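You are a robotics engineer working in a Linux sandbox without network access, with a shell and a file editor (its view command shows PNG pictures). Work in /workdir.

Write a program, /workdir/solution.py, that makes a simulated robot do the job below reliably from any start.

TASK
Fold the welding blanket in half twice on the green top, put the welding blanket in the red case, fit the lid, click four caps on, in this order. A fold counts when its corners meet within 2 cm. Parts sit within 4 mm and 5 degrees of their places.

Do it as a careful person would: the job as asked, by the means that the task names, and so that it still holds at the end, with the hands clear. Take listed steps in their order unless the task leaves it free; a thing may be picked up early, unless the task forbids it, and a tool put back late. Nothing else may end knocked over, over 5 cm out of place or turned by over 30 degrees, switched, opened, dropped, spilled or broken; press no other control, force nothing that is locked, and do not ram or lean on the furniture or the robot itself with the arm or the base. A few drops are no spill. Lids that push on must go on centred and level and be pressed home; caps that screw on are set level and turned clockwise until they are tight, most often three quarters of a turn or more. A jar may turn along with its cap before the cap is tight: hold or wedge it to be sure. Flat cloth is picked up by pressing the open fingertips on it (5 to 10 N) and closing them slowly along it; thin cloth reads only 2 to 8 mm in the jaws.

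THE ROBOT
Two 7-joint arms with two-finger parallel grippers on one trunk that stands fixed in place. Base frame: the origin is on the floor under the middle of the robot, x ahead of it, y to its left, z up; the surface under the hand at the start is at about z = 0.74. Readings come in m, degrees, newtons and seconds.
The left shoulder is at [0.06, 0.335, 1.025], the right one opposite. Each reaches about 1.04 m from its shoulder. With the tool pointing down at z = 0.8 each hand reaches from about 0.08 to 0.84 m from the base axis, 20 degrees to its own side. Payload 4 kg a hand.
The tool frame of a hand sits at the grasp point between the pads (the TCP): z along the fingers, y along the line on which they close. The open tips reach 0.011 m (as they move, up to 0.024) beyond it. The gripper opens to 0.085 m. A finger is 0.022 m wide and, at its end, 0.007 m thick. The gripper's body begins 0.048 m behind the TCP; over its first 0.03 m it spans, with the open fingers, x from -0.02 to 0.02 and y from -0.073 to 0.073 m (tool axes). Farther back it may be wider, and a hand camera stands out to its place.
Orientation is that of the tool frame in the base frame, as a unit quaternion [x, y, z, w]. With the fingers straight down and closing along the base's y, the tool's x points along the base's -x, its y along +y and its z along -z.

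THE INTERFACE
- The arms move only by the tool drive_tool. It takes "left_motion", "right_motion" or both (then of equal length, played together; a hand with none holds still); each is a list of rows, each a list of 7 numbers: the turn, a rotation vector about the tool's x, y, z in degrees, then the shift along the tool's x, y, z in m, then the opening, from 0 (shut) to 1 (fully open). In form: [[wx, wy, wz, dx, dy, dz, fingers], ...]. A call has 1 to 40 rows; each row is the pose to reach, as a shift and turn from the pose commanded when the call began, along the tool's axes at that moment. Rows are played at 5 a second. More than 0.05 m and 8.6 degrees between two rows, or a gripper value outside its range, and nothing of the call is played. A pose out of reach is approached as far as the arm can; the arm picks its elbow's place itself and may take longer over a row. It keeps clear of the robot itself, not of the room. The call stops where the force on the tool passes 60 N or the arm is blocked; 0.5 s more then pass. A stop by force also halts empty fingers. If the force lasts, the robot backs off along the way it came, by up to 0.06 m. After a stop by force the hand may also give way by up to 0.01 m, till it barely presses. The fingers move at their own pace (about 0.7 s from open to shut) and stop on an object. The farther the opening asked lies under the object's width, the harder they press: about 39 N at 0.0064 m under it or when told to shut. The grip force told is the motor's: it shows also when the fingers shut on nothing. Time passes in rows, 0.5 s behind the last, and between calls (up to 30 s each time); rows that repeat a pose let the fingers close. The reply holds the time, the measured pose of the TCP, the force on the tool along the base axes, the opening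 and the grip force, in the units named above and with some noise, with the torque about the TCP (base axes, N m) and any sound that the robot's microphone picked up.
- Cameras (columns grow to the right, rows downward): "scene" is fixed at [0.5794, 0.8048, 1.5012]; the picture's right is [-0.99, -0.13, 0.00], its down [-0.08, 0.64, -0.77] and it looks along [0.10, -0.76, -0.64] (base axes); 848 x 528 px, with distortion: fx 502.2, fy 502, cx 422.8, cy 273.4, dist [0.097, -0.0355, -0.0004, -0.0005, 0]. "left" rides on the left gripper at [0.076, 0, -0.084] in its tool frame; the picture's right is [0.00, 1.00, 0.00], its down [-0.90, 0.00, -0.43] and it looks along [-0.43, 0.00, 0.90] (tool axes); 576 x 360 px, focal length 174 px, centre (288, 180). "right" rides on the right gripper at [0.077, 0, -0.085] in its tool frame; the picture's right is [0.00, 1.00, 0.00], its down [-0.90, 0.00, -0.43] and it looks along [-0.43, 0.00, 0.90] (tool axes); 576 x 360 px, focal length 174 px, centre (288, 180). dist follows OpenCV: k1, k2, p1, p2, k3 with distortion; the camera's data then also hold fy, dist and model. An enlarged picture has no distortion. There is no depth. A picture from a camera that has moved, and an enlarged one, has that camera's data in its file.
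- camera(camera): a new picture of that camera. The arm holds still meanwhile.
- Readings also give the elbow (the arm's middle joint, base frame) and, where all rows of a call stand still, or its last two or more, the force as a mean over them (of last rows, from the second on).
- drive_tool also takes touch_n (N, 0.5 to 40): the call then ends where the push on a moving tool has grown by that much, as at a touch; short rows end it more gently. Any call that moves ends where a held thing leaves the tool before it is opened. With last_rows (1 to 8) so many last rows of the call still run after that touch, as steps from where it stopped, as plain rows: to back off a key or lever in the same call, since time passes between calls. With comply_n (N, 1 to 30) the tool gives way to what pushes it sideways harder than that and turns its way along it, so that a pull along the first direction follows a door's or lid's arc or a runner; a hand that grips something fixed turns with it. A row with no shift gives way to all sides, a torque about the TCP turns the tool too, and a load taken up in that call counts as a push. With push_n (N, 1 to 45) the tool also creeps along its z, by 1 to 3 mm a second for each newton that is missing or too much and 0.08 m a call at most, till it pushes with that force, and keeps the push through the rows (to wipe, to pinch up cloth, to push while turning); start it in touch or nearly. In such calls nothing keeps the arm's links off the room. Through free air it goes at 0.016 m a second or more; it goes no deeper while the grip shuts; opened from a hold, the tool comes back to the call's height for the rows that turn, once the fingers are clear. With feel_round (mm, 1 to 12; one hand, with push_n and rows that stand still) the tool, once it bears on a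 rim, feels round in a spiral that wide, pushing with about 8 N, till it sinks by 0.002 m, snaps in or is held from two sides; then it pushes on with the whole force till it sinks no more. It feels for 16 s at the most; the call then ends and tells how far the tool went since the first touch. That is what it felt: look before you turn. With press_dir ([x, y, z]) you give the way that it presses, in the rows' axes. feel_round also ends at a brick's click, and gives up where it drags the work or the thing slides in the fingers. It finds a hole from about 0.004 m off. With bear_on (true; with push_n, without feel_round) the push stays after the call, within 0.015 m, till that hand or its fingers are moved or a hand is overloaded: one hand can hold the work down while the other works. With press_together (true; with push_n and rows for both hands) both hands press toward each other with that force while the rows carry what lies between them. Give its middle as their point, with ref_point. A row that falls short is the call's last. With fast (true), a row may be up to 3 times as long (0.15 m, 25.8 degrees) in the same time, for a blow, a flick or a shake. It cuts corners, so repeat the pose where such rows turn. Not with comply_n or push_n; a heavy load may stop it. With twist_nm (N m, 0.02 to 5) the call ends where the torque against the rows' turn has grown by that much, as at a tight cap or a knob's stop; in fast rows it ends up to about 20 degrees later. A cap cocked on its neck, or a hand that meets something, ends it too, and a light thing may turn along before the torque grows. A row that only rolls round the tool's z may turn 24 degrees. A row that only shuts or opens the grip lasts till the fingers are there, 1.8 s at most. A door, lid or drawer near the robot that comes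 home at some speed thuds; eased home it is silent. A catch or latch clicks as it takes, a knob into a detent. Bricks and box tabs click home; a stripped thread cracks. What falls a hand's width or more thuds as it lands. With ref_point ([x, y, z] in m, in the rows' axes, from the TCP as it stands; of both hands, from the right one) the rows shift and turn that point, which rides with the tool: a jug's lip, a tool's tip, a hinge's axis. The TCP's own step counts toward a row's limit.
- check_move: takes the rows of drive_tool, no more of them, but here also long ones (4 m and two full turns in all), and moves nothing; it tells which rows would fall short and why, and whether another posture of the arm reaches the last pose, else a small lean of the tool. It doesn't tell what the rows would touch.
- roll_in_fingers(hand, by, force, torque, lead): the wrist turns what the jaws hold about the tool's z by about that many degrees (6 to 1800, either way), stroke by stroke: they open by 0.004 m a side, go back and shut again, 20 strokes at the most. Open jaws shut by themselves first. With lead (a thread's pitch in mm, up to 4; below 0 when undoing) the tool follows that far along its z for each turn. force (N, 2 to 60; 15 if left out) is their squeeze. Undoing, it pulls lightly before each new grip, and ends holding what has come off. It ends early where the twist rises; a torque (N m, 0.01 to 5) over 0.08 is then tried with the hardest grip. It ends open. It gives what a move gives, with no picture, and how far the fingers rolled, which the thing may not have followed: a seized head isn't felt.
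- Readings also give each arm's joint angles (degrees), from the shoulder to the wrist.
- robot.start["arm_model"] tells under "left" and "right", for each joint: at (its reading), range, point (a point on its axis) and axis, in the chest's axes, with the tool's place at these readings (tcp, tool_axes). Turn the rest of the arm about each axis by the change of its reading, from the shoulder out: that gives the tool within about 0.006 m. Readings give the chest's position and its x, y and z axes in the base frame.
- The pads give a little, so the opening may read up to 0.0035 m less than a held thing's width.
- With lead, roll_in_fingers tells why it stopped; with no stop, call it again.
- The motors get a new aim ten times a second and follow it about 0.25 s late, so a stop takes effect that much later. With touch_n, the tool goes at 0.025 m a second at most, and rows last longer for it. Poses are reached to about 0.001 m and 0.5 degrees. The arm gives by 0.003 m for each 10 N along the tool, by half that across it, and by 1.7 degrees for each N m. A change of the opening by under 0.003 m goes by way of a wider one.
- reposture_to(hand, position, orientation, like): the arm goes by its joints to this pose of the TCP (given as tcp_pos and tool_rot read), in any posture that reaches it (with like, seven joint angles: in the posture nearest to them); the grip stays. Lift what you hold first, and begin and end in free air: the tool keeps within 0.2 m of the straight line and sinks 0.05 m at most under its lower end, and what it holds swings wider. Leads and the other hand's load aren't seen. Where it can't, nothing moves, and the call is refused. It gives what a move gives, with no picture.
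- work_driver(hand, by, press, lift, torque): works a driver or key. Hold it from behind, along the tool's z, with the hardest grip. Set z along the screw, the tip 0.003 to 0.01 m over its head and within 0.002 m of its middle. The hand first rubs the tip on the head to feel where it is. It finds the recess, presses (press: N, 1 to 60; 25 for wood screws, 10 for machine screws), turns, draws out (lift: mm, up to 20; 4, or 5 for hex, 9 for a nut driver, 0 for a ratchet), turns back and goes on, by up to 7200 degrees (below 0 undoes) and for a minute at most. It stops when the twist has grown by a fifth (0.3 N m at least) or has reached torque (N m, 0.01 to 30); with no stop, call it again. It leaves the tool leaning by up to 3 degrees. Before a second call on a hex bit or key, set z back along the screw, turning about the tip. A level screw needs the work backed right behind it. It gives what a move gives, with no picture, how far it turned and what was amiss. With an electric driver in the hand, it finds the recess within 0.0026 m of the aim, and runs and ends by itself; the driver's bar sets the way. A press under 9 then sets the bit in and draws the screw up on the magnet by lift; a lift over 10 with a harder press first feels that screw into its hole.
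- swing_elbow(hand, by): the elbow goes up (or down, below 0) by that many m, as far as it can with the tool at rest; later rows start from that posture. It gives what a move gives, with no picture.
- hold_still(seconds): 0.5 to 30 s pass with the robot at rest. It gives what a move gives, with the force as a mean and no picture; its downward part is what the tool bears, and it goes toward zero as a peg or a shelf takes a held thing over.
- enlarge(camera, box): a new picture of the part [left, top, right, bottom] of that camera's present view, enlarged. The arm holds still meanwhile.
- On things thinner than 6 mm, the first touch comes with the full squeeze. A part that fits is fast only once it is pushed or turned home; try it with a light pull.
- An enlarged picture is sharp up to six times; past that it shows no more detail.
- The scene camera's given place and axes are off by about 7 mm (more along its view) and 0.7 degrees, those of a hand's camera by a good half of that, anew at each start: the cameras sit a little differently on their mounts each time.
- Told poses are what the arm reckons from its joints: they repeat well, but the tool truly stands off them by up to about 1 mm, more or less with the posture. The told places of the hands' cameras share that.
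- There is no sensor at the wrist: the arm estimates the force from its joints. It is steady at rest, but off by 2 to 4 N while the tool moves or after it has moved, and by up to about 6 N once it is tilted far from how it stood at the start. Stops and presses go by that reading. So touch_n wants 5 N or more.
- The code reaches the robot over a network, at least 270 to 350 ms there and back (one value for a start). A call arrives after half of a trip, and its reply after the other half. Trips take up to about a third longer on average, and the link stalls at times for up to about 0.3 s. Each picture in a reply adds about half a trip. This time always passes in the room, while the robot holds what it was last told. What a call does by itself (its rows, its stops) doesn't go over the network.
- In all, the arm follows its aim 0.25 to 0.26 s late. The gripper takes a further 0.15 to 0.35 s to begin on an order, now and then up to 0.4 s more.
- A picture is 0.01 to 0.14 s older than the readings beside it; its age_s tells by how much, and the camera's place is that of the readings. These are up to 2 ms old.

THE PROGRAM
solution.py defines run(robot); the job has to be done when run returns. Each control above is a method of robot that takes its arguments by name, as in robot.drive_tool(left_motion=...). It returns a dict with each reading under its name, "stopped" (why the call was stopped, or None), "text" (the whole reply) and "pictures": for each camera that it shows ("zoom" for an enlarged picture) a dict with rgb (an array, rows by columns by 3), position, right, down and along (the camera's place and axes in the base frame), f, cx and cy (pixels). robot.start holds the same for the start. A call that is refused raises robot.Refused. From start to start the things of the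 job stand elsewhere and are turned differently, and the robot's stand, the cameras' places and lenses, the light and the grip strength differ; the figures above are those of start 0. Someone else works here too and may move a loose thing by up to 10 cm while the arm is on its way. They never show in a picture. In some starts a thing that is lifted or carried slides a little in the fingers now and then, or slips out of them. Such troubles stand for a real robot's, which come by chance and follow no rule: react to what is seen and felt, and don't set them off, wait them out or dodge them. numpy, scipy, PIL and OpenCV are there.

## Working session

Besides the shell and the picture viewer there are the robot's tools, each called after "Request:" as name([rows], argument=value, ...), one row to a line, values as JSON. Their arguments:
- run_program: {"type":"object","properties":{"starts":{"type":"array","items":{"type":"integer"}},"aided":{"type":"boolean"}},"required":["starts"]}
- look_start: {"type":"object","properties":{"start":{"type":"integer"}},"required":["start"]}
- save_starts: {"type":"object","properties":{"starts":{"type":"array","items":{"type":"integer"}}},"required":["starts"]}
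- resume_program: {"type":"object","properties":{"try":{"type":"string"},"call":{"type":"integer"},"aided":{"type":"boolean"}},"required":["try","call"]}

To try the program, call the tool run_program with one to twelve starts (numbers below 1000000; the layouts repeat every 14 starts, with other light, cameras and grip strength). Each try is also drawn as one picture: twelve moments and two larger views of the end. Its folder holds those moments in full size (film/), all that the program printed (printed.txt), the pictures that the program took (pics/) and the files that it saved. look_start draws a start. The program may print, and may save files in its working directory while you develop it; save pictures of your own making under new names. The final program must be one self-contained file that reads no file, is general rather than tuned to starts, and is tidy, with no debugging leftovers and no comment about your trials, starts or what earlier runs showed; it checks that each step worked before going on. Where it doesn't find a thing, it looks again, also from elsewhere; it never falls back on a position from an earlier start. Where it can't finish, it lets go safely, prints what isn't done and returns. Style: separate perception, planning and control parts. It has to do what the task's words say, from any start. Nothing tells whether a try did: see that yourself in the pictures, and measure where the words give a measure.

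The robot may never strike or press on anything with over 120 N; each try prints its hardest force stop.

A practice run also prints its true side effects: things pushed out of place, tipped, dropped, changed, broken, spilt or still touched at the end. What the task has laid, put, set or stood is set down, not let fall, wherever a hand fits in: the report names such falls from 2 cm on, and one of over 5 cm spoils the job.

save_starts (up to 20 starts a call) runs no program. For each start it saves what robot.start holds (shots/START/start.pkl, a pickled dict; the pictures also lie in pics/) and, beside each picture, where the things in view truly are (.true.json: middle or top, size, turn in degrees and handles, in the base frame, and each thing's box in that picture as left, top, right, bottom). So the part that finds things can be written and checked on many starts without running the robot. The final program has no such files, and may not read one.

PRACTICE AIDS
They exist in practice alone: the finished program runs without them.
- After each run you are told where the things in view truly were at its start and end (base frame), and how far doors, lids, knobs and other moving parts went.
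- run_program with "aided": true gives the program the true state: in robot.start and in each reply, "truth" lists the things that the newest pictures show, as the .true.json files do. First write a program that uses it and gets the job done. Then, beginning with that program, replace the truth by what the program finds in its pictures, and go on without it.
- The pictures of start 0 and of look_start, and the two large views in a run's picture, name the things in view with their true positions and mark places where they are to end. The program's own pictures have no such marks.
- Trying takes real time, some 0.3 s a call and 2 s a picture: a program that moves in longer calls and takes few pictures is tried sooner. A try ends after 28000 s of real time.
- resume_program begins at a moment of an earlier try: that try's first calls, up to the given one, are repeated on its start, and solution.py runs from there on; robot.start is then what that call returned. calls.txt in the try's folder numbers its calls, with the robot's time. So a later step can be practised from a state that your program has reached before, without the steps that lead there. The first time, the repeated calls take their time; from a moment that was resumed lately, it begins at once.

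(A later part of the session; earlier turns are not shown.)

```bash
cd /workdir && cat src/b_perception.py
```

```text
# ======================================================================================
# Perception
# ======================================================================================

CLOTH_Z = TABLE_Z + 0.001
RIM_Z = TABLE_Z + 0.0495
STUD_TOP_Z = TABLE_Z + 0.067
PLATE_HALF, PLATE_THICKNESS = 0.128, 0.0035
EAR_REACH, EAR_HALF = 0.153, 0.017
STUDS = np.array([[0.06, 0.14], [-0.06, 0.14], [0.06, -0.14], [-0.06, -0.14]])
CAP_RADIUS, CAP_HEIGHT = 0.011, 0.016

# The top face of the lid or of the case's rim. Its yaw is that of the sides that bear the ears.
Plate = namedtuple("Plate", "centre yaw z")


class View:
    """A hand camera's picture, sorted by colour, with the camera's place corrected for its mount."""

    def __init__(self, picture, hand_pose, finger_gap, mount=np.zeros(6)):
        self.rgb = np.asarray(picture["rgb"], np.float32)
        self.focal, self.middle = picture["f"], vec(picture["cx"], picture["cy"]) - 0.5
        self.told_origin = vec(*picture["position"])
        self.told_axes = np.array([picture[axis] for axis in ("right", "down", "along")], float).T
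        self.correct(mount)
        self.clear = self._beside_fingers(hand_pose, finger_gap)
        smooth = cv2.GaussianBlur(self.rgb, (0, 0), 0.8) + 4
        self.light = smooth.max(2)
        self.redness = np.log(smooth[..., 0] / smooth[..., 1])
        self.yellowness = np.log(smooth[..., 1] / smooth[..., 2])
        self.green = self.clear & (self.redness < 0.02) & (self.yellowness > 0.1) & (self.light > 40)
        self.red = self.clear & (self.redness > 0.42) & (self.yellowness < 0.5 * self.redness)
        self.orange = self.clear & (self.redness > 0.3) & ~self.red & (self.light > 60)

    def correct(self, mount):
        """Takes the mount's error: a turn and a shift, both in the camera's axes."""
        self.axes = self.told_axes @ Rotation.from_rotvec(mount[:3]).as_matrix()
        self.origin = self.told_origin + self.told_axes @ mount[3:]

    def _beside_fingers(self, pose, gap):
        half = gap / 2
        flank = np.array([[0.011, half + 0.008, 0.001], [0.013, half + 0.011, -0.03],
                          [0.019, 0.9 * half + 0.034, -0.05], [0.02, 0.4 * half + 0.058, -0.078], [0.02, 0.08, -0.12]])
        outline = self.pixels(pose.tip + pose.rot.apply(np.vstack([flank, flank[::-1] * [1, -1, 1]])))
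        hand = cv2.fillPoly(np.zeros(self.rgb.shape[:2], np.uint8), [np.round(outline).astype(np.int32)], 1)
        return cv2.dilate(hand, np.ones((9, 9), np.uint8)) == 0

    def pixels(self, points):
        local = (np.asarray(points) - self.origin) @ self.axes
        return local[..., :2] / np.maximum(local[..., 2:], 1e-3) * self.focal + self.middle

    def on_plane(self, pixels, z):
        """The x and y at which the pixels' rays pass the height z."""
        flat = (np.asarray(pixels, float) - self.middle) / self.focal
        rays = flat @ self.axes[:, :2].T + self.axes[:, 2]
        return self.origin[:2] + rays[..., :2] * (z - self.origin[2]) / np.minimum(rays[..., 2:], -1e-3)

    def plane_map(self, z):
        rows, columns = np.indices(self.rgb.shape[:2])
        return self.on_plane(np.stack([columns, rows], -1), z)

    def at(self, image, places, z):
        """The image's values at places (x, y) of the height z; zero outside the picture."""
        places = np.asarray(places, float)
        return sample(image, self.pixels(np.concatenate([places, np.full_like(places[..., :1], z)], -1)))

    def border(self, inside, outside):
        """Pixels, to a fraction, where one region borders on another, and the way out at each."""
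        contours, _ = cv2.findContours(inside.astype(np.uint8), cv2.RETR_LIST, cv2.CHAIN_APPROX_NONE)
        pixels = np.vstack([np.zeros((0, 2)), *[contour[:, 0] for contour in contours]])
        soft = cv2.GaussianBlur(inside.astype(np.float32), (0, 0), 1.5)
        out = -np.stack([sample(slope, pixels) for slope in np.gradient(soft)[::-1]], -1)
        out /= length(out)[:, None] + 1e-9
        real = (sample(outside, pixels + 4 * out) > 0.5) & (sample(inside, pixels - 2 * out) > 0.5)
        pixels, out = pixels[real], out[real]
        steps = np.arange(-2.25, 3.5, 0.5)
        line = pixels[:, None] + steps[:, None] * out[:, None]
        colours = np.stack([sample(self.rgb[..., channel], line) for channel in range(3)], -1)
        colours -= colours[:, -1:].copy()
        share = (colours * colours[:, :1]).sum(2) / ((colours[:, :1] ** 2).sum(2) + 1e-6)
        return pixels + (0.5 * share.clip(0, 1).sum(1, keepdims=True) - 2.5) * out, out

    def outline(self, inside, outside, z):
        """The border of a flat region at the height z, as places and outward directions."""
        pixels, out = self.border(inside, outside)
        places = self.on_plane(pixels, z)
        normals = spin(self.on_plane(pixels + spin(out, 90), z) - places, 90)
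        return places, normals / (length(normals)[:, None] + 1e-12)


def sample(image, pixels):
    return ndimage.map_coordinates(np.asarray(image, np.float32), [pixels[..., 1], pixels[..., 0]], order=1)


def largest_part(mask):
    labels, count = ndimage.label(ndimage.binary_opening(mask))
    return labels == 1 + np.argmax(np.bincount(labels.ravel())[1:]) if count else np.zeros_like(mask)


def on_table(view):
    """The part of the picture that the green top spans."""
    labels, _ = ndimage.label(ndimage.binary_opening(view.green, iterations=2))
    sizes = np.bincount(labels.ravel())
    patches = (labels > 0) & (sizes[labels] > 300)
    span = np.zeros(patches.shape, np.uint8)
    if patches.any():
        cv2.fillConvexPoly(span, cv2.convexHull(cv2.findNonZero(patches.astype(np.uint8))), 1)
    return span > 0


def calibrate(views):
    """The mount error of each hand's camera: the one that makes all its views of the flat
    blanket agree on the outline. Also gives the disagreement that is left."""
    shots = [(hand, view, *view.border(largest_part(view.orange & on_table(view)), view.green))
             for hand in HANDS for view in views[hand]]
    shots = [(HANDS.index(hand), view, pixels[::2], out[::2]) for hand, view, pixels, out in shots if len(pixels) > 50]

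    def outlines(mounts):
        for index, view, _, _ in shots:
            view.correct(mounts[6 * index:6 * index + 6])
        return [view.on_plane(pixels, CLOTH_Z) for _, view, pixels, _ in shots]

    def gaps(mounts, first, second, normals):
        places = np.vstack(outlines(mounts))
        return np.concatenate([((places[first] - places[second]) * normals[second]).sum(1), 0.3 * mounts])

    mounts = np.zeros(12)
    for radius in (0.025, 0.008, 0.004):
        places = outlines(mounts)
        offsets = np.cumsum([0] + [len(part) for part in places])
        normals = np.vstack([spin(view.on_plane(pixels + spin(out, 90), CLOTH_Z) - part, 90)
                             for (_, view, pixels, out), part in zip(shots, places)])
        normals /= length(normals)[:, None]
        pairs = []
        for j in range(1, len(shots)):
            distance, nearest = cKDTree(places[j]).query(np.vstack(places[:j]))
            alike = (distance < radius) & ((normals[:offsets[j]] * normals[offsets[j] + nearest]).sum(1) > 0.9)
            pairs.append([np.flatnonzero(alike), offsets[j] + nearest[alike]])
        fit = least_squares(gaps, mounts, loss="soft_l1", f_scale=radius / 8, x_scale=0.004,
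                            args=(*np.hstack(pairs), normals))
        mounts = fit.x
    places = outlines(mounts)
    misfit = max(np.percentile(cKDTree(np.vstack(places[:i] + places[i + 1:])).query(part)[0], 80)
                 for i, part in enumerate(places))
    return dict(zip(HANDS, mounts.reshape(2, 6))), misfit


def find_table_edge(views):
    """The x of the top's near edge."""
    places = []
    for view in views:
        beyond = view.clear & ~ndimage.binary_dilation(on_table(view))
        points, normals = view.outline(view.green, beyond, TABLE_Z)
        places.extend(points[(normals[:, 0] < -0.95) & (length(points - view.origin[:2]) < 0.25), 0])
    return np.median(places) if len(places) > 50 else None


def box_distance(points, half_sizes):
    beyond = np.abs(points) - half_sizes
    return length(np.maximum(beyond, 0)) + np.minimum(beyond.max(-1), 0)


def plate_distance(plate, points):
    """How far points lie outside (above 0) or inside the outline that lid and case share."""
    local = np.abs(spin(np.asarray(points) - plate.centre, -plate.yaw))
    return np.minimum(box_distance(local, PLATE_HALF), box_distance(local - [STUDS[0, 0], 0], [EAR_HALF, EAR_REACH]))


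def studs_of(plate):
    return plate.centre + spin(STUDS, plate.yaw)


def red_region(view, with_handle):
    """The largest red thing on the top that has a black handle (the lid) or none (the case)."""
    labels, count = ndimage.label(ndimage.binary_opening(view.red))
    table, best = on_table(view), None
    for label in 1 + np.flatnonzero(np.bincount(labels.ravel())[1:] > 2000):
        region = labels == label
        body = cv2.fillConvexPoly(np.zeros(region.shape, np.uint8),
                                  cv2.convexHull(cv2.findNonZero(region.astype(np.uint8))), 1) > 0
        inner = ndimage.distance_transform_edt(body) > 0.2 * np.sqrt(body.sum())
        black = inner & (view.redness < 0.4) & (view.light < 0.75 * np.median(view.light[region]))
        rim = ndimage.binary_dilation(body, iterations=4) & ~body & view.clear
        stands = view.green[rim].mean() > 0.4 and table[region].mean() > 0.6
        if stands and (black.sum() > 0.008 * body.sum()) == with_handle and (best is None or region.sum() > best.sum()):
            best = ndimage.binary_fill_holes(region)
    return best


def region_of(view, plate):
    """The red part of the picture about where the plate is thought to be."""
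    near = plate_distance(plate, view.plane_map(plate.z)) < 0.03
    return ndimage.binary_fill_holes(ndimage.binary_opening(view.red & near))


def fit_plate(view, region, z, guess=None):
    """The plate whose outline is the region's, seen from above; None if it does not fit."""
    pixels, _ = view.border(region, view.green)
    if len(pixels) < 100:
        return None

    def gaps(state):
        plate = Plate(state[:2], 400 * state[2], state[3])
        return np.append(plate_distance(plate, view.on_plane(pixels, plate.z)), 0.1 * (plate.z - z))

    if guess:
        starts = [(*guess.centre, guess.yaw / 400, z)]
    else:
        centre, _, yaw = cv2.minAreaRect(view.on_plane(pixels, z).astype(np.float32))
        starts = [(*centre, (yaw + extra) / 400, z) for extra in (0, 45, 90, 135)]
    rough = min((least_squares(gaps, start, loss="soft_l1", f_scale=0.003) for start in starts), key=lambda fit: fit.cost)
    fine = least_squares(gaps, rough.x, loss="cauchy", f_scale=0.0007)
    if np.mean(np.abs(fine.fun) < 0.003) < 0.8 or abs(fine.x[3] - z) > 0.03:
        return None
    return Plate(fine.x[:2], 400 * fine.x[2], fine.x[3])


def fit_to_height(view, plate, z):
    """The plate moved along the line of sight to a height that is known."""
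    return Plate(view.on_plane(view.pixels(at_height(plate.centre, plate.z)), z), plate.yaw, z)


def rough_place(view, region, z):
    return view.plane_map(z)[region].mean(0)


def lettering_side(view, lid):
    """The lid with its yaw such that the lettering lies on its -y side."""
    band = np.stack(np.meshgrid(np.linspace(-0.08, 0.08, 60), np.linspace(0.058, 0.076, 8)), -1)
    contrast = [np.std(view.at(view.rgb[..., 1] * view.clear, lid.centre + spin(side * band, lid.yaw), lid.z))
                for side in (-1, 1)]
    return lid if contrast[0] > contrast[1] else lid._replace(yaw=lid.yaw + 180)


def nearby_mean(image, mask):
    weights, total = (cv2.blur(layer.astype(np.float32), (91, 91)) for layer in (mask, image * mask))
    return (total + 1e-4) / (weights + 1e-4)


def find_caps(view, z=TABLE_Z):
    """The middles of the caps that stand on the surface at height z."""
    shade = view.light / nearby_mean(view.light, view.green)
    plain = view.redness > nearby_mean(view.redness, view.green) + 0.08
    table = on_table(view)
    black = view.clear & ~view.red & ~view.orange & (plain | (shade < 0.45)) & (table | (shade < 0.8))
    labels, _ = ndimage.label(ndimage.binary_opening(ndimage.binary_fill_holes(black), iterations=2))
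    heights = np.append(np.linspace(0, CAP_HEIGHT - 0.0025, 8), CAP_HEIGHT)
    radii = np.append(np.full(8, CAP_RADIUS), CAP_RADIUS - 0.002)[:, None]
    caps = []
    for label in 1 + np.flatnonzero(np.bincount(labels.ravel())[1:] < 4000):
        blob = labels == label
        if np.percentile(shade[blob], 10) > 0.8 or table[blob].mean() < 0.6:
            continue
        pixels, _ = view.border(blob, view.clear & ~black)
        if len(pixels) < 2 * np.sqrt(blob.sum()):
            continue
        levels = np.stack([view.on_plane(pixels, z + height) for height in heights])
        fit = least_squares(lambda centre: (length(levels - centre) - radii).min(0), levels.mean((0, 1)),
                            loss="soft_l1", f_scale=0.001)
        around = levels[4] - fit.x
        all_round = length(np.mean(around / length(around)[:, None], 0)) < 0.5
        if all_round and np.percentile(np.abs(fit.fun), 80) < 0.002 + 0.002 * (view.origin[2] - z):
            caps.append(fit.x)
    return caps


def find_lid(view):
    """The lid where it lies, on the top or on the case; None if the view does not show it well."""
    region = red_region(view, with_handle=True)
    if region is None:
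        return None
    lid = fit_plate(view, region, TABLE_Z + PLATE_THICKNESS) or fit_plate(view, region, RIM_Z + PLATE_THICKNESS)
    return lid and lettering_side(view, lid)


def merged(places):
    """The places, each once."""
    kept = []
    for place in places:
        if all(length(place - other) > 1.5 * CAP_RADIUS for other in kept):
            kept.append(place)
    return kept
```

```bash
cd /workdir && cat src/d_control.py src/e_job.py
```

```text
# ======================================================================================
# Control
# ======================================================================================

class Trouble(Exception):
    """A step did not go as planned."""


class Slipped(Trouble):
    """What a hand held has left its fingers."""


class Arms:
    """Moves the hands along poses in the base frame and keeps the newest readings."""

    def __init__(self, robot):
        self.robot = robot
        self.reply = robot.start
        self.told = {hand: self.measured(hand)._replace(opening=min(1.0, self.width(hand) / FULL_OPENING))
                     for hand in HANDS}

    def measured(self, hand):
        rot = Rotation.from_quat(self.reply[hand + "_tool_rot"])
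        return Pose(vec(*self.reply[hand + "_tcp_pos"]) + rot.apply([0, 0, TCP_TO_TIP]), rot)

    def width(self, hand):
        return self.reply[hand + "_gripper_width"]

    def force(self, hand):
        return vec(*self.reply[hand + "_ft_force"])

    def heard(self, sound):
        return sound in self.reply["text"]

    def picture(self, hand):
        return self.robot.camera(camera=hand)["pictures"][hand]

    def move(self, paths, step=0.04, turn=8.0, **options):
        """Leads each hand through its poses; the hands pass corresponding poses together."""
        rows = {hand: [] for hand in paths}
        last = dict(self.told)
        for goals in zip(*paths.values()):
            legs = {hand: (last[hand], goal if goal.opening is not None
                           else goal._replace(opening=last[hand].opening))
                    for hand, goal in zip(paths, goals)}
            count = max(max(length(b.tip - a.tip) / step, np.degrees((a.rot.inv() * b.rot).magnitude()) / turn)
                        for a, b in legs.values())
            for hand, (a, b) in legs.items():
                swing = (a.rot.inv() * b.rot).as_rotvec()
                for part in np.linspace(0, 1, max(1, int(np.ceil(count - 1e-6))) + 1)[1:]:
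                    rows[hand].append(Pose(a.tip + part * (b.tip - a.tip), a.rot * Rotation.from_rotvec(part * swing),
                                           a.opening + part * (b.opening - a.opening)))
                last[hand] = b
        for first in range(0, len(next(iter(rows.values()))), 40):
            self._play({hand: poses[first:first + 40] for hand, poses in rows.items()}, options)
            if self.reply["stopped"]:
                break

    def _play(self, rows, options):
        motions = {hand + "_motion": [self._row(self.told[hand], pose) for pose in poses]
                   for hand, poses in rows.items()}
        self.reply = self.robot.drive_tool(**motions, **options)
        stop = self.reply["stopped"] or ""
        short = "out of reach" in self.reply["text"]
        for hand, poses in rows.items():
            self.told[hand] = poses[-1]
            if stop or short or "push_n" in options or "comply_n" in options:
                self.told[hand] = self.measured(hand)._replace(opening=poses[-1].opening)
        if "left the tool" in stop:
            raise Slipped("the load slipped from the fingers")
        if stop and not ("touch_n" in options and "changed by as much" in stop):
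            raise Trouble("the arm was stopped: " + stop)
        if short and any(length(self.told[hand].tip - poses[-1].tip) > 0.004 for hand, poses in rows.items()):
            raise Trouble("a pose was out of reach")

    @staticmethod
    def _tcp(pose):
        return pose.tip - pose.rot.apply([0, 0, TCP_TO_TIP])

    def _row(self, start, pose):
        back = start.rot.inv()
        shift = back.apply(self._tcp(pose) - self._tcp(start))
        turn = (back * pose.rot).as_rotvec(degrees=True)
        return [float(number) for number in (*turn, *shift, np.clip(pose.opening, 0, 1))]

    def shift(self, hand, by, **options):
        self.move({hand: [shifted(self.told[hand], by)]}, **options)

    def touch(self, hand, pose, force=6, step=0.002):
        """Goes slowly toward the pose and tells whether something was met on the way."""
        self.move({hand: [pose]}, step=step, touch_n=force)
        return bool(self.reply["stopped"])

    def press(self, hand, force, rows=4, **options):
        down = self.told[hand].rot.inv().apply(-UP)
        self.move({hand: [self.told[hand]] * rows}, push_n=force, press_dir=down.tolist(), **options)

    def set_fingers(self, hands, opening):
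        self.move({hand: [self.told[hand]._replace(opening=opening)] * 2 for hand in hands})

    def wrist_bend(self, hand):
        return 1 if self.reply[hand + "_joint angles"][5] > 0 else -1

    def reposture(self, hand, pose, wrist_bend):
        self.reply = self.robot.reposture_to(hand=hand, position=self._tcp(pose).tolist(),
                                             orientation=pose.rot.as_quat().tolist(),
                                             like=joint_angles(hand, pose, wrist_bend))
        arrived = not self.reply["stopped"]
        self.told[hand] = (pose if arrived else self.measured(hand))._replace(opening=self.told[hand].opening)
        if not arrived:
            raise Trouble("the arm was stopped: " + self.reply["stopped"])

    def travel(self, goals, height=CRUISE_Z, **options):
        """Takes downward hands to their goals, crossing no lower than the height."""
        paths = {hand: plan_travel(hand, self.told[hand], goal, height) for hand, goal in goals.items()}
        count = max(len(path) for path in paths.values())
        self.move({hand: path + path[-1:] * (count - len(path)) for hand, path in paths.items()}, **options)


# ======================================================================================
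# The job
# ======================================================================================

def need(thing, complaint):
    if thing is None or thing is False or thing is np.False_:
        raise Trouble(complaint)
    return thing


class Bench:
    """The arms, their cameras, and where the things were last seen."""

    def __init__(self, robot):
        self.arms = Arms(robot)
        self.mounts = {hand: np.zeros(6) for hand in HANDS}
        self.edge = self.case = self.lid = self.blanket = None
        self.caps = []

    def view(self, hand):
        return View(self.arms.picture(hand), self.arms.measured(hand), self.arms.width(hand), self.mounts[hand])

    def rest(self, hand):
        if length(self.arms.told[hand].tip - REST[hand].tip) > 0.02:
            self.arms.travel({hand: REST[hand]})

    def make_way_for(self, hand):
        self.rest(LEFT if hand == RIGHT else RIGHT)

    def look(self, hand, place, distance, z=TABLE_Z, **stance):
        self.make_way_for(hand)
        self.arms.travel({hand: plan_look(hand, at_height(place, z), distance, **stance)._replace(opening=0.0)})
        return self.view(hand)

    def search(self, first):
        """Views of the whole top, one after the other, beginning at the given place."""
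        places = [vec(self.edge + x, y) for x in (0.1, 0.3) for y in (0.45, 0.15, -0.15, -0.45)]
        for place in [first, *sorted(places, key=lambda place: length(place - first))]:
            yield self.look(LEFT if place[1] > 0.1 else RIGHT, place, 0.36)

    def survey(self):
        """Calibrates the hand cameras on the blanket and finds all the things."""
        self.blanket = need(self._spot_blanket(), "the blanket was not found")
        views = {hand: [] for hand in HANDS}
        for poses in zip(*(plan_survey(hand, self.blanket) for hand in HANDS)):
            self.arms.travel(dict(zip(HANDS, poses)), height=0)
            for hand in HANDS:
                views[hand].append(self.view(hand))
        mounts, misfit = calibrate(views)
        need(misfit < 0.003, "the views of the blanket do not agree")
        self.mounts = mounts
        self.edge = need(find_table_edge(views[LEFT] + views[RIGHT]), "the edge of the top was not found")
        self.find_case(self.blanket + [-0.03, -0.38])
        self.find_lid(self.blanket + [-0.03, 0.4])
        self.find_caps(4, vec(self.edge + 0.1, self.lid.centre[1] - 0.05))

    def _spot_blanket(self):
        for y in (0.1, 0.3):
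            self.arms.travel({hand: plan_survey(hand, vec(0.75, SIDE[hand] * (y - 0.1)))[0] for hand in HANDS})
            views = [self.view(hand) for hand in HANDS]
            seen = np.vstack([view.plane_map(CLOTH_Z)[largest_part(view.orange & on_table(view))] for view in views])
            if len(seen) > 10000:
                return np.percentile(seen, [1, 99], axis=0).mean(0)
        return None

    def find_case(self, place):
        searching = self.search(place)
        for _ in range(8):
            view = self.look(RIGHT, place, 0.29, RIM_Z)
            region = red_region(view, with_handle=False)
            case = region is not None and fit_plate(view, region, RIM_Z)
            if case and plate_distance(case, view.origin[:2]) < 0 and abs(case.z - RIM_Z) < 0.006:
                self.case = fit_to_height(view, case, RIM_Z)._replace(yaw=wrap(case.yaw + 90, 180) - 90)
                return self.case
            while region is None:
                view = need(next(searching, None), "the case was not found")
                region = red_region(view, with_handle=False)
            place = rough_place(view, region, TABLE_Z + 0.02)
        raise Trouble("the case could not be measured")

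    def find_lid(self, place):
        self.lid = need(next(filter(None, map(find_lid, self.search(place))), None), "the lid was not found")
        return self.lid

    def find_caps(self, count, place):
        """Looks about till so many loose caps are known, or the whole top has been seen."""
        self.caps = []
        for view in self.search(place):
            self.caps = merged(self.caps + self.loose_caps(view))
            if len(self.caps) >= count:
                break
        return self.caps

    def loose_caps(self, view):
        return [cap for cap in find_caps(view) if plate_distance(self.case, cap) > 0.008]


class LidWork:
    """Brings the lid within the right hand's reach and sets it over the studs."""

    def __init__(self, bench):
        self.bench, self.arms = bench, bench.arms

    def fit(self):
        bench = self.bench
        lid = bench.find_lid(bench.lid.centre)
        if self._seated(lid):
            return
        if lid.z > TABLE_Z + 0.02 or not plan_lid_carry(RIGHT, lid, self._seat(), True):
            hand = LEFT if lid.centre[1] > 0 else RIGHT
            place = plan_lid_handover(hand, lid, self._seat(), bench.caps, bench.edge)
            self._carry(hand, need(place, "there is no free place to hand the lid over"), False)
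        bench.find_case(bench.case.centre)
        self._carry(RIGHT, self._seat(), True)
        need(self._seated(bench.find_lid(bench.case.centre)), "the lid does not sit on the case")

    def _seat(self):
        return self.bench.case._replace(z=RIM_Z + PLATE_THICKNESS)

    def _seated(self, lid):
        seat = self._seat()
        return (length(lid.centre - seat.centre) < 0.008 and abs(wrap(lid.yaw - seat.yaw, 180)) < 3
                and abs(lid.z - seat.z) < 0.005)

    def _carry(self, hand, goal, onto_studs):
        arms = self.arms
        put = self._take(hand, goal, onto_studs)
        arms.travel({hand: raised(put, 0.035)}, height=max(put.tip[2], arms.told[hand].tip[2]) + 0.035, step=0.025)
        view, above = self.bench.view(hand), goal._replace(z=goal.z + 0.035)
        held = fit_plate(view, region_of(view, above), above.z, above)
        log('held',held,'goal',goal,true('case lid'),true('red case'))
        if onto_studs:
            put = corrected(arms.told[hand], need(held, "the lid hangs askew in the fingers"), goal)
        arms.move({hand: [raised(put, 0.024 if onto_studs else 0.015)]}, step=0.01)
        arms.touch(hand, raised(put, -0.008))
        if onto_studs and arms.told[hand].tip[2] > put.tip[2] + 0.004:
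            arms.press(hand, 10, feel_round=5)
        self.bench.lid = goal
        arms.set_fingers([hand], LID_OPENING)
        arms.shift(hand, 0.04 * UP, step=0.02)

    def _take(self, hand, goal, level):
        """Grips the handle after a close look, and gives the hand's pose for the lid at the goal."""
        arms, bench = self.arms, self.bench
        for _ in range(4):
            lid = bench.lid
            take, _ = need(plan_lid_carry(hand, lid, goal, level), "the lid is out of reach")
            bench.make_way_for(hand)
            arms.travel({hand: within_reach(hand, raised(take, HOVER))._replace(opening=LID_OPENING)})
            view = bench.view(hand)
            seen = fit_plate(view, region_of(view, lid), lid.z, lid)
            log('lid',lid,seen,true('case lid'))
            if seen and length(seen.centre - lid.centre) < 0.015:
                bench.lid = seen
                break
            bench.find_lid(lid.centre)
        else:
            raise Trouble("the lid could not be measured")
        take, put = need(plan_lid_carry(hand, bench.lid, goal, level), "the lid is out of reach")
        arms.travel({hand: raised(take, 0.035)}, height=0)
        need(not arms.touch(hand, take, 12, 0.005), "the fingers met something above the handle")
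        arms.set_fingers([hand], 0.0)
        need(0.01 < arms.width(hand) < 0.024, "the handle is not in the fingers")
        return put


class CapWork:
    """Fetches the caps one by one and clicks them onto the studs."""

    def __init__(self, bench):
        self.bench, self.arms = bench, bench.arms

    def fit(self):
        bench = self.bench
        studs = sorted(studs_of(bench.case), key=lambda stud: -stud[0])
        lean = lean_for(RIGHT, studs, bench.lid.z)
        for stud in studs:
            self._fetch(lean)
            self._click(stud, lean)

    def _fetch(self, lean):
        bench = self.bench
        plates = [bench.case, bench.lid]
        for _ in range(4):
            if not bench.caps:
                need(bool(bench.find_caps(1, vec(bench.edge + 0.1, 0))), "no loose cap was found")
            caps = sorted(bench.caps, key=lambda cap: cap[1])
            handy = [cap for cap in caps if plan_cap_grip(RIGHT, cap, TABLE_Z, lean, caps, plates) is not None]
            if handy and self._take(RIGHT, handy[0], lean):
                return
            if not handy:
                for cap in caps:
                    self.shift(cap, vec(bench.edge + 0.1, 0.05), lambda spot: abs(spot[1] - 0.03) < 0.12)
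        raise Trouble("no cap could be picked up")

    def shift(self, cap, wanted, allowed):
        """Moves a cap to a free place near the wanted one."""
        arms, bench = self.arms, self.bench
        spot = need(free_spot(wanted, allowed, bench.caps, [bench.case, bench.lid], bench.edge), "no place for a cap")
        hand = LEFT if cap[1] + spot[1] > 0 else RIGHT
        lean = lean_for(hand, [cap, spot], TABLE_Z)
        if not self._take(hand, cap, lean):
            return
        heading = plan_cap_grip(hand, spot, TABLE_Z, lean, bench.caps, [bench.case, bench.lid])
        put = cap_pose(spot, TABLE_Z, need(heading, "no room to set the cap down"), lean)
        arms.travel({hand: raised(put, 0.01)}, height=TABLE_Z + 0.06, step=0.025)
        arms.touch(hand, raised(put, -0.001))
        self._release(hand)
        bench.caps.append(spot)

    def _take(self, hand, cap, lean):
        """Grips the cap after a close look. False if it is no longer within reach there."""
        arms, bench = self.arms, self.bench
        plates = [bench.case, bench.lid]
        bench.make_way_for(hand)
        for _ in range(3):
            heading = plan_cap_grip(hand, cap, TABLE_Z, lean, bench.caps, plates)
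            if heading is None:
                return False
            arms.travel({hand: backed(cap_pose(cap, TABLE_Z, heading, lean), HOVER + 0.01)._replace(opening=CAP_OPENING)})
            seen = sorted(bench.loose_caps(bench.view(hand)), key=lambda place: length(place - cap))
            log('cap',cap,seen,[t['centre'] for t in true('black cap')])
            bench.caps = merged(seen + [other for other in bench.caps if length(other - cap) > CAP_RADIUS])
            if not seen:
                return False
            moved, cap = length(seen[0] - cap), seen[0]
            if moved < 0.008:
                break
        take = cap_pose(cap, TABLE_Z, heading, lean)
        arms.move({hand: [raised(take, 0.022)]}, step=0.02)
        need(not arms.touch(hand, take, 10, 0.005), "the fingers met something beside the cap")
        arms.set_fingers([hand], 0.0)
        bench.caps = [other for other in bench.caps if length(other - cap) > CAP_RADIUS]
        need(0.017 < arms.width(hand) < 0.025, "the cap is not in the fingers")
        return True

    def _release(self, hand):
        self.arms.set_fingers([hand], CAP_OPENING)
        self.arms.shift(hand, 0.025 * UP, step=0.02)

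    def _click(self, stud, lean):
        arms, bench = self.arms, self.bench
        home = cap_pose(stud, RIM_Z + PLATE_THICKNESS, azimuth(RIGHT, stud), lean)
        arms.travel({RIGHT: backed(home, HOVER + 0.01)}, height=RIM_Z + 0.065, step=0.025)
        view = bench.view(RIGHT); arms.robot.enlarge(camera=RIGHT,box=[224,130,352,210])
        log('stud',stud,true('black cap'),true('red case'))
        arms.move({RIGHT: [raised(home, 0.02)]}, step=0.015)
        arms.touch(RIGHT, raised(home, -0.002))
        log('above home',arms.told[RIGHT].tip-home.tip)
        if arms.told[RIGHT].tip[2]>home.tip[2]+.009: arms.press(RIGHT, 25, feel_round=4)
        else: arms.press(RIGHT, 25, rows=8)
        log('above home',arms.told[RIGHT].tip-home.tip)
        self._release(RIGHT)
        arms.move({RIGHT: [backed(home, HOVER + 0.01)]})
        view = bench.view(RIGHT); log('after',true('black cap'),true('red case'))
```

```bash
cd /workdir && cat dev/e18.py dev/hook.py dev/mk.sh dev/l.sh dev/o.py dev/mont.py dev/cl.sh; cat dev/lib1.py
```

```text
def run(robot):
    b=Bench(robot); b.survey(); log(b.mounts,b.edge,b.case,b.lid,b.caps); _pickle.dump(b.mounts,open('mounts.pkl','wb'))
    LidWork(b).fit(); log(b.lid,true('case lid'))
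    CapWork(b).fit()
    for h in HANDS: b.rest(h)


# ---- development hooks
import builtins, time as _time, pickle as _pickle, sys as _sys
np.set_printoptions(precision=4, suppress=True, linewidth=200)
def log(*a):
    with open('log.txt','a') as f: builtins.print(*a,file=f)
_T0=_time.time()
class _Spy:
    def __init__(s,r): s.r=r; s.start=r.start; s.Refused=r.Refused; s.truth=r.start.get('truth'); s.n=0; s.k=0
    def __getattr__(s,name):
        def call(**kw):
            f=_sys._getframe(1); names=[]
            while f:
                if f.f_code.co_name not in('_play','move','call','run','<module>','_run_code','_run_module_code','run_path','_run_module_as_main','<dictcomp>','<listcomp>','attempt','<lambda>','work'): names.append(f.f_code.co_name)
                f=f.f_back
            who='<'.join(names[:3])
            try: L=getattr(s.r,name)(**kw)
            except s.r.Refused as e: log('REFUSED',who,e); raise
            s.n+=1
            if L.get('truth'): s.truth=L['truth']
            if name in('camera','enlarge'): log(f"{s.n} [{who}] {name} {kw['camera']}"); return L
            extra=[l for l in L['text'].splitlines() if not l.startswith(('left_','right_','chest','time','left joints','right joints'))]
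            hs=[h for h in HANDS if h+'_motion' in kw or kw.get('hand')==h]
            def st(h):
                tip=np.array(L[h+'_tcp_pos'])+Rotation.from_quat(L[h+'_tool_rot']).apply([0,0,.023])
                return f"{h[0]} {tip} F{L[h+'_ft_force']} w{L[h+'_gripper_width']} g{L[h+'_grasp_force']:.0f} J{[int(j) for j in L[h+'_joint angles']]}"
            log(f"{s.n} [{who}] t={L['time']} r={_time.time()-_T0:.0f}",' | '.join(map(st,hs)),*(['!!',extra] if extra else []))
            return L
        return call
def true(name):
    t=SPY.truth; t=t['things'] if isinstance(t,dict) else t
    return [x for x in t or [] if x['name']==name]
_run=run
def run(robot):
    global SPY
    SPY=_Spy(robot); _run(SPY)
#!/bin/bash
# dev/mk.sh [extra files...]: builds solution.py
cd /workdir; cat src/*.py "$@" > solution.py; python3 -m py_compile solution.py; rm -rf __pycache__
#!/bin/bash
for d in "$@"; do echo "== $d"; grep -E "${P:-.}" $d/log.txt | sed -E 's/, /,/g; s/([^0-9])0\./\1\./g; s/ +/ /g; s/\[ /[/g; s/ \]/]/g; s/the force on the tool changed by as much[^]]*/touch/; s/out of reach,approached as far as the arm can/OOR/' | cut -c1-${W:-230}; done
import glob,json,pickle,time,os
for f in sorted(glob.glob('/workdir/src/*.py')): exec(compile(open(f).read(),f,'exec'))
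np.set_printoptions(precision=4, suppress=True, linewidth=200)
def loadv(f,gap=0,mount=np.zeros(6)):
    c=json.load(open(f[:-4]+'.json')); c['rgb']=cv2.imread(f)[:,:,::-1].copy()
    A=np.array([c[a] for a in('right','down','along')]).T
    s=np.sin(np.radians(25.5)); k=np.cos(np.radians(25.5))
    R=Rotation.from_matrix(A@np.array([[0,1,0],[-k,0,-s],[-s,0,k]]))
    return View(c,Pose(np.array(c['position'])+R.apply([-.076,0,.107]),R),gap,mount)
def ortho(v,x0,x1,y0,y1,z,s=.001):
    X,Y=np.meshgrid(np.arange(x1,x0,-s),np.arange(y1,y0,-s),indexing='ij')
    u=v.pixels(np.stack([X,Y,X*0+z],-1)).astype(np.float32)
    return cv2.remap(v.rgb,u[...,0],u[...,1],cv2.INTER_CUBIC).clip(0,255).astype(np.uint8)[:,:,::-1].copy()
def mont(ims,cols,out='/tmp/m.png'):
    ims=list(ims)
    while len(ims)%cols: ims.append(ims[0]*0)
    cv2.imwrite(out,np.vstack([np.hstack(ims[i:i+cols]) for i in range(0,len(ims),cols)]))
def masks(v):
    im=v.rgb[:,:,::-1]*.6
    im[v.green]+=[0,70,0]; im[v.red]+=[90,0,90]; im[v.orange]+=[0,90,90]; im[~v.clear]+=[80,0,0]
    return im.clip(0,255).astype(np.uint8)
import sys,cv2,numpy as np
out,cols,w=sys.argv[1],int(sys.argv[2]),int(sys.argv[3])
ims=[]
for f in sys.argv[4:]:
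    im=cv2.imread(f); h=int(w*0.625); s=min(w/im.shape[1],h/im.shape[0])
    im=cv2.resize(im,None,fx=s,fy=s,interpolation=cv2.INTER_AREA if s<1 else cv2.INTER_CUBIC)[:h,:w]
    c=np.zeros((h,w,3),np.uint8); c[:im.shape[0],:im.shape[1]]=im
    cv2.putText(c,'/'.join(f.replace('/pics','').split('/')[-2:]),(4,14),0,0.45,(255,255,0),1); ims.append(c)
while len(ims)%cols: ims.append(ims[0]*0)
cv2.imwrite(out,np.vstack([np.hstack(ims[i:i+cols]) for i in range(0,len(ims),cols)]))
#!/bin/bash
for d in "$@"; do dev/lg.sh $d | grep -E "${P:-==|CLOTH|PINCH|reach|^J|stop=[a-z]}" | grep -v touch | sed -E 's/ d01,12,23,30,02,13//; s/out of reach, approached as far as the arm can//; s/, /,/g; s/([^0-9])0\./\1\./g' | cut -c1-260; done
MIR=np.diag([1,-1,1.])
def ik(h,p,R,sw=15.,branch=1):
    Rm=R.as_matrix(); p=np.array(p,float)
    if h=='right': p=MIR@p; Rm=MIR@Rm@MIR
    S=np.array([.06,.335,1.025]); W=p-.3095*Rm[:,2]; d=np.linalg.norm(W-S); a,b=.4208,.3143
    if d>a+b: return None
    e=(W-S)/d; up=UP-e*e[2]; up/=np.linalg.norm(up); out=np.cross(up,e)
    ca=(a*a+d*d-b*b)/(2*a*d); n=up*np.cos(np.radians(sw))+out*np.sin(np.radians(sw))
    E=S+a*(ca*e+np.sqrt(1-ca*ca)*n); u=(E-S)/a; f=(W-E)/b
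    y=np.cross(u,f); y/=np.linalg.norm(y)
    A=np.stack([np.cross(y,u),y,u],1); z1,j2,j3=Rot.from_matrix(A).as_euler('ZYZ',degrees=True)
    j4=np.degrees(np.arccos(u@f)); B=np.stack([np.cross(y,f),y,f],1)
    j5,j6,j7=Rot.from_matrix(B.T@Rm).as_euler('ZYZ',degrees=True); j7+=180
    if branch<0: j5+=180; j6=-j6; j7+=180
    w=lambda x:(x+180)%360-180
    return [float(x) for x in(-z1,j2,j3,j4,w(j5),j6,w(j7))]
def repose(b,h,tip,R,branch=1):
    p=tcp(tip,R); like=ik(h,p,R,15,branch)
    b.last=b.r.reposture_to(hand=h,position=p.tolist(),orientation=R.as_quat().tolist(),like=like)
    b.cmd[h]=(p,R); b.show('repose'); print('J',h,np.round(like),b.last[h+'_joint angles'])
class Stop(Exception): pass
def ok(b):
    if b.last['stopped'] or 'out of reach' in b.last['text']:
        print('J',b.last['left_joint angles'],b.last['right_joint angles']); raise Stop
def frame(T):
    C=np.array(T['own_corners']); c=C.mean(0)
    v=C[0]+C[3]-C[1]-C[2]; v[2]=0; v/=np.linalg.norm(v)
    return c,np.degrees(np.arctan2(-v[0],v[1]))
def preslide(b,T,yc):
    c,yaw=frame(T)
    loc={h:np.array([-.14,sg[h]*.13,0]) for h in HANDS}
    R=ori(0,10)
    g={h:c+turn(UP,yaw).apply(loc[h]) for h in HANDS}
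    b.go(**{h:[(heel(g[h]+[0,0,.08],R),R,0),(heel(g[h]+[0,0,.012],R),R,0)] for h in g})
    for h in g:
        b.go(**{h:(heel(g[h]+[0,0,-.015],R),R)},step=0.002,touch_n=6,tag='touch')
    c1=np.array([.680,yc,.741])
    b.go(**{h:(b.cmd[h][0]+(c1+loc[h]-g[h]),R) for h in g},step=.008,push_n=6,press_dir=list(R.inv().apply(-UP)),tag='slide')
    b.go(**{h:[(b.cmd[h][0]+[0,0,.06],R),([.52,yc+sg[h]*.25,.95],R)] for h in g},step=.03)
    return cloth(b,'slid')
Y=lambda a:turn([0,1,0],a)
SIDE={h:ori(-65*sg[h],70,90*sg[h]) for h in HANDS}
def edge_grip(b,g,R,back,op=.6):
    def low(h,p,o):
        y=R[h].apply([0,1,0]); y*=np.sign(y[2]); sh=y*o*.0425; sh[2]=0
        return tcp(p+sh,R[h])
    b.go(**{h:[(low(h,g[h]+back[h]+[0,0,.06],op),R[h],op),(low(h,g[h]+back[h],op),R[h],op)] for h in g}); ok(b)
    b.go(**{h:(low(h,g[h],op),R[h],op) for h in g},step=.015,tag='PINCH0'); ok(b)
    b.go(**{h:[(low(h,g[h],o),R[h],o) for o in(.45,.3,.15,0,0,0)] for h in g},tag='PINCH'); ok(b)
    print('J',b.last['left_joint angles'],b.last['right_joint angles'])
    if min(b.last[h+'_gripper_width'] for h in g)<.0005: raise Stop
def lift_lay(b,ys,xt,aend,tag):
    g={h:np.array([.500,ys[h]-sg[h]*.026,.738]) for h in HANDS}
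    edge_grip(b,g,SIDE,{h:np.array([-.01,sg[h]*.06,0]) for h in HANDS})
    T=cloth(b,tag+'grip')
    def pose(h,x,z,a):
        Rk=Y(a)*SIDE[h]
        return (tcp([x,g[h][1],.741+z],Rk),Rk)
    b.go(**{h:[pose(h,.503,.05,15),pose(h,.51,.2,40),pose(h,.50,.415,50),pose(h,.485,.415,50)] for h in HANDS},step=.025); ok(b)
    b.go(**{h:[pose(h,.485,.35,50),pose(h,.54,.34,50),pose(h,.63,.25,50),pose(h,.72,.17,45),pose(h,xt+.29,.17,40)] for h in HANDS},step=.02); ok(b)
    T=cloth(b,tag+'drag'); b.zoom_at([.6,T['centre'][1],.8],100)
    b.go(**{h:[pose(h,xt+.22,.17,45),pose(h,xt+.15,.16,50)] for h in HANDS},step=.02); ok(b)
    T=cloth(b,tag+'half'); b.cam('left'); b.cam('right')
    C=np.array(T['own_corners']); lowc=C[np.argsort(C[:,2])[:2]].mean(0); hi=C[np.argsort(C[:,2])[2:]].mean(0)
    x1=lowc[0]+.014
    for h in HANDS: g[h][1]+=lowc[1]-hi[1]
    b.go(**{h:[pose(h,x1+.07,.095,42),pose(h,x1+.02,.045,(42+aend)/2),pose(h,x1,.012 if aend<25 else .016,aend)] for h in HANDS},step=.02); ok(b)
    cloth(b,tag+'laid')
    b.grip(n=1,hold=1,left=0.12,right=0.12)
    b.go(**{h:[(b.cmd[h][0]+[0,sg[h]*.04,.008],),(b.cmd[h][0]+[0,sg[h]*.06,.08],SIDE[h])] for h in HANDS},step=.015); ok(b)
    T=cloth(b,tag+'DONE'); b.zoom_at(T['centre'],80)
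    return T
def swing(b,T):
    C=np.array(T['own_corners']); ys={'left':C[[0,3],1].mean(),'right':C[[1,2],1].mean()}
    G={'left':SIDE['left'],'right':ori(-40,62,-90)}
    g={'left':np.array([.5,ys['left']-.026,.738]),'right':np.array([.504,ys['right']+.018,.737])}
    b.go(right=(tcp(g['right']+[0,0,.16],SIDE['right']),SIDE['right']))
    repose(b,'right',g['right']+[0,0,.16],G['right'],1)
    edge_grip(b,g,G,{'left':np.array([-.01,.06,0]),'right':np.array([-.04,.02,0])})
    b.zoom_at(g['right'],70)
    m0=(g['left']+g['right'])/2; m0[0]=.5; m0[2]=.741; yc=m0[1]
    def pose(h,m,z,ps,a):
        R=turn(UP,ps)*Y(a[h=='right'])*G[h]
        return (tcp(np.array([*m,.741+z])+turn(UP,ps).apply(g[h]-m0),R),R)
    xm=.5+g['left'][1]-yc
    P=[((.503,yc),.03,0,(8,5)),((.56,yc),.12,0,(30,20)),((.63,yc),.22,0,(55,35)),((.67,(yc+.11)/2),.22,45,(62,35)),((xm,.135),.22,90,(55,15))]
    b.go(**{h:[pose(h,*p) for p in P] for h in HANDS},step=.02,turn=5); ok(b)
    print('J',b.last['left_joint angles'],b.last['right_joint angles'])
    cloth(b,'hang'); b.zoom_at([.68,.1,.85],110)
    P=[((xm,.13),.195,90,(55,18)),((xm,.095),.15,90,(50,22)),((xm,.03),.095,90,(45,25)),((xm,-.03),.045,90,(40,28)),((xm,-.075),.018,90,(30,28))]
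    b.go(**{h:[pose(h,*p) for p in P] for h in HANDS},step=.02,turn=5); ok(b)
    print('J',b.last['left_joint angles'],b.last['right_joint angles'])
    cloth(b,'swung')
    b.grip(n=1,hold=1,left=0.12,right=0.12)
    b.go(**{h:[(b.cmd[h][0]+b.cmd[h][1].apply([0,0,-.045]),),(b.cmd[h][0]+b.cmd[h][1].apply([0,0,-.045])+[0,0,.13],)] for h in HANDS},step=.015); ok(b)
    T=cloth(b,'swingDONE'); b.zoom_at(T['centre'],90)
    return T
def job(b,robot):
    T=find(robot.start['truth'],'welding blanket')[0]
    yt=find(robot.start['truth'],'green top')[0]['top'][1]
    for h in HANDS: repose(b,h,[.55,yt+sg[h]*.25,1.],ori(0,10))
    T=preslide(b,T,np.clip(0,yt-.035,yt+.0))
    C=np.array(T['own_corners']); ys={'left':C[0,1],'right':C[1,1]}
    for h in HANDS: repose(b,h,[.5,ys[h],.93],SIDE[h],-1)
    T=lift_lay(b,ys,.485,10,'F1')
    T=swing(b,T)
    C=np.array(T['own_corners']); O=np.array(T['corners']); print('outline',O.tolist())
    ys={'left':O[O[:,0]<.68][:,1].max(),'right':C[[0,3],1].mean()}
    for h in HANDS: repose(b,h,[.5,ys[h]+sg[h]*.05,.93],SIDE[h],-1)
    T=lift_lay(b,ys,.525,33,'F2')
def run(robot):
    b=Bot(robot); b.scene=b.cam()
    try: job(b,robot)
    except Stop: cloth(b,'stop')
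```

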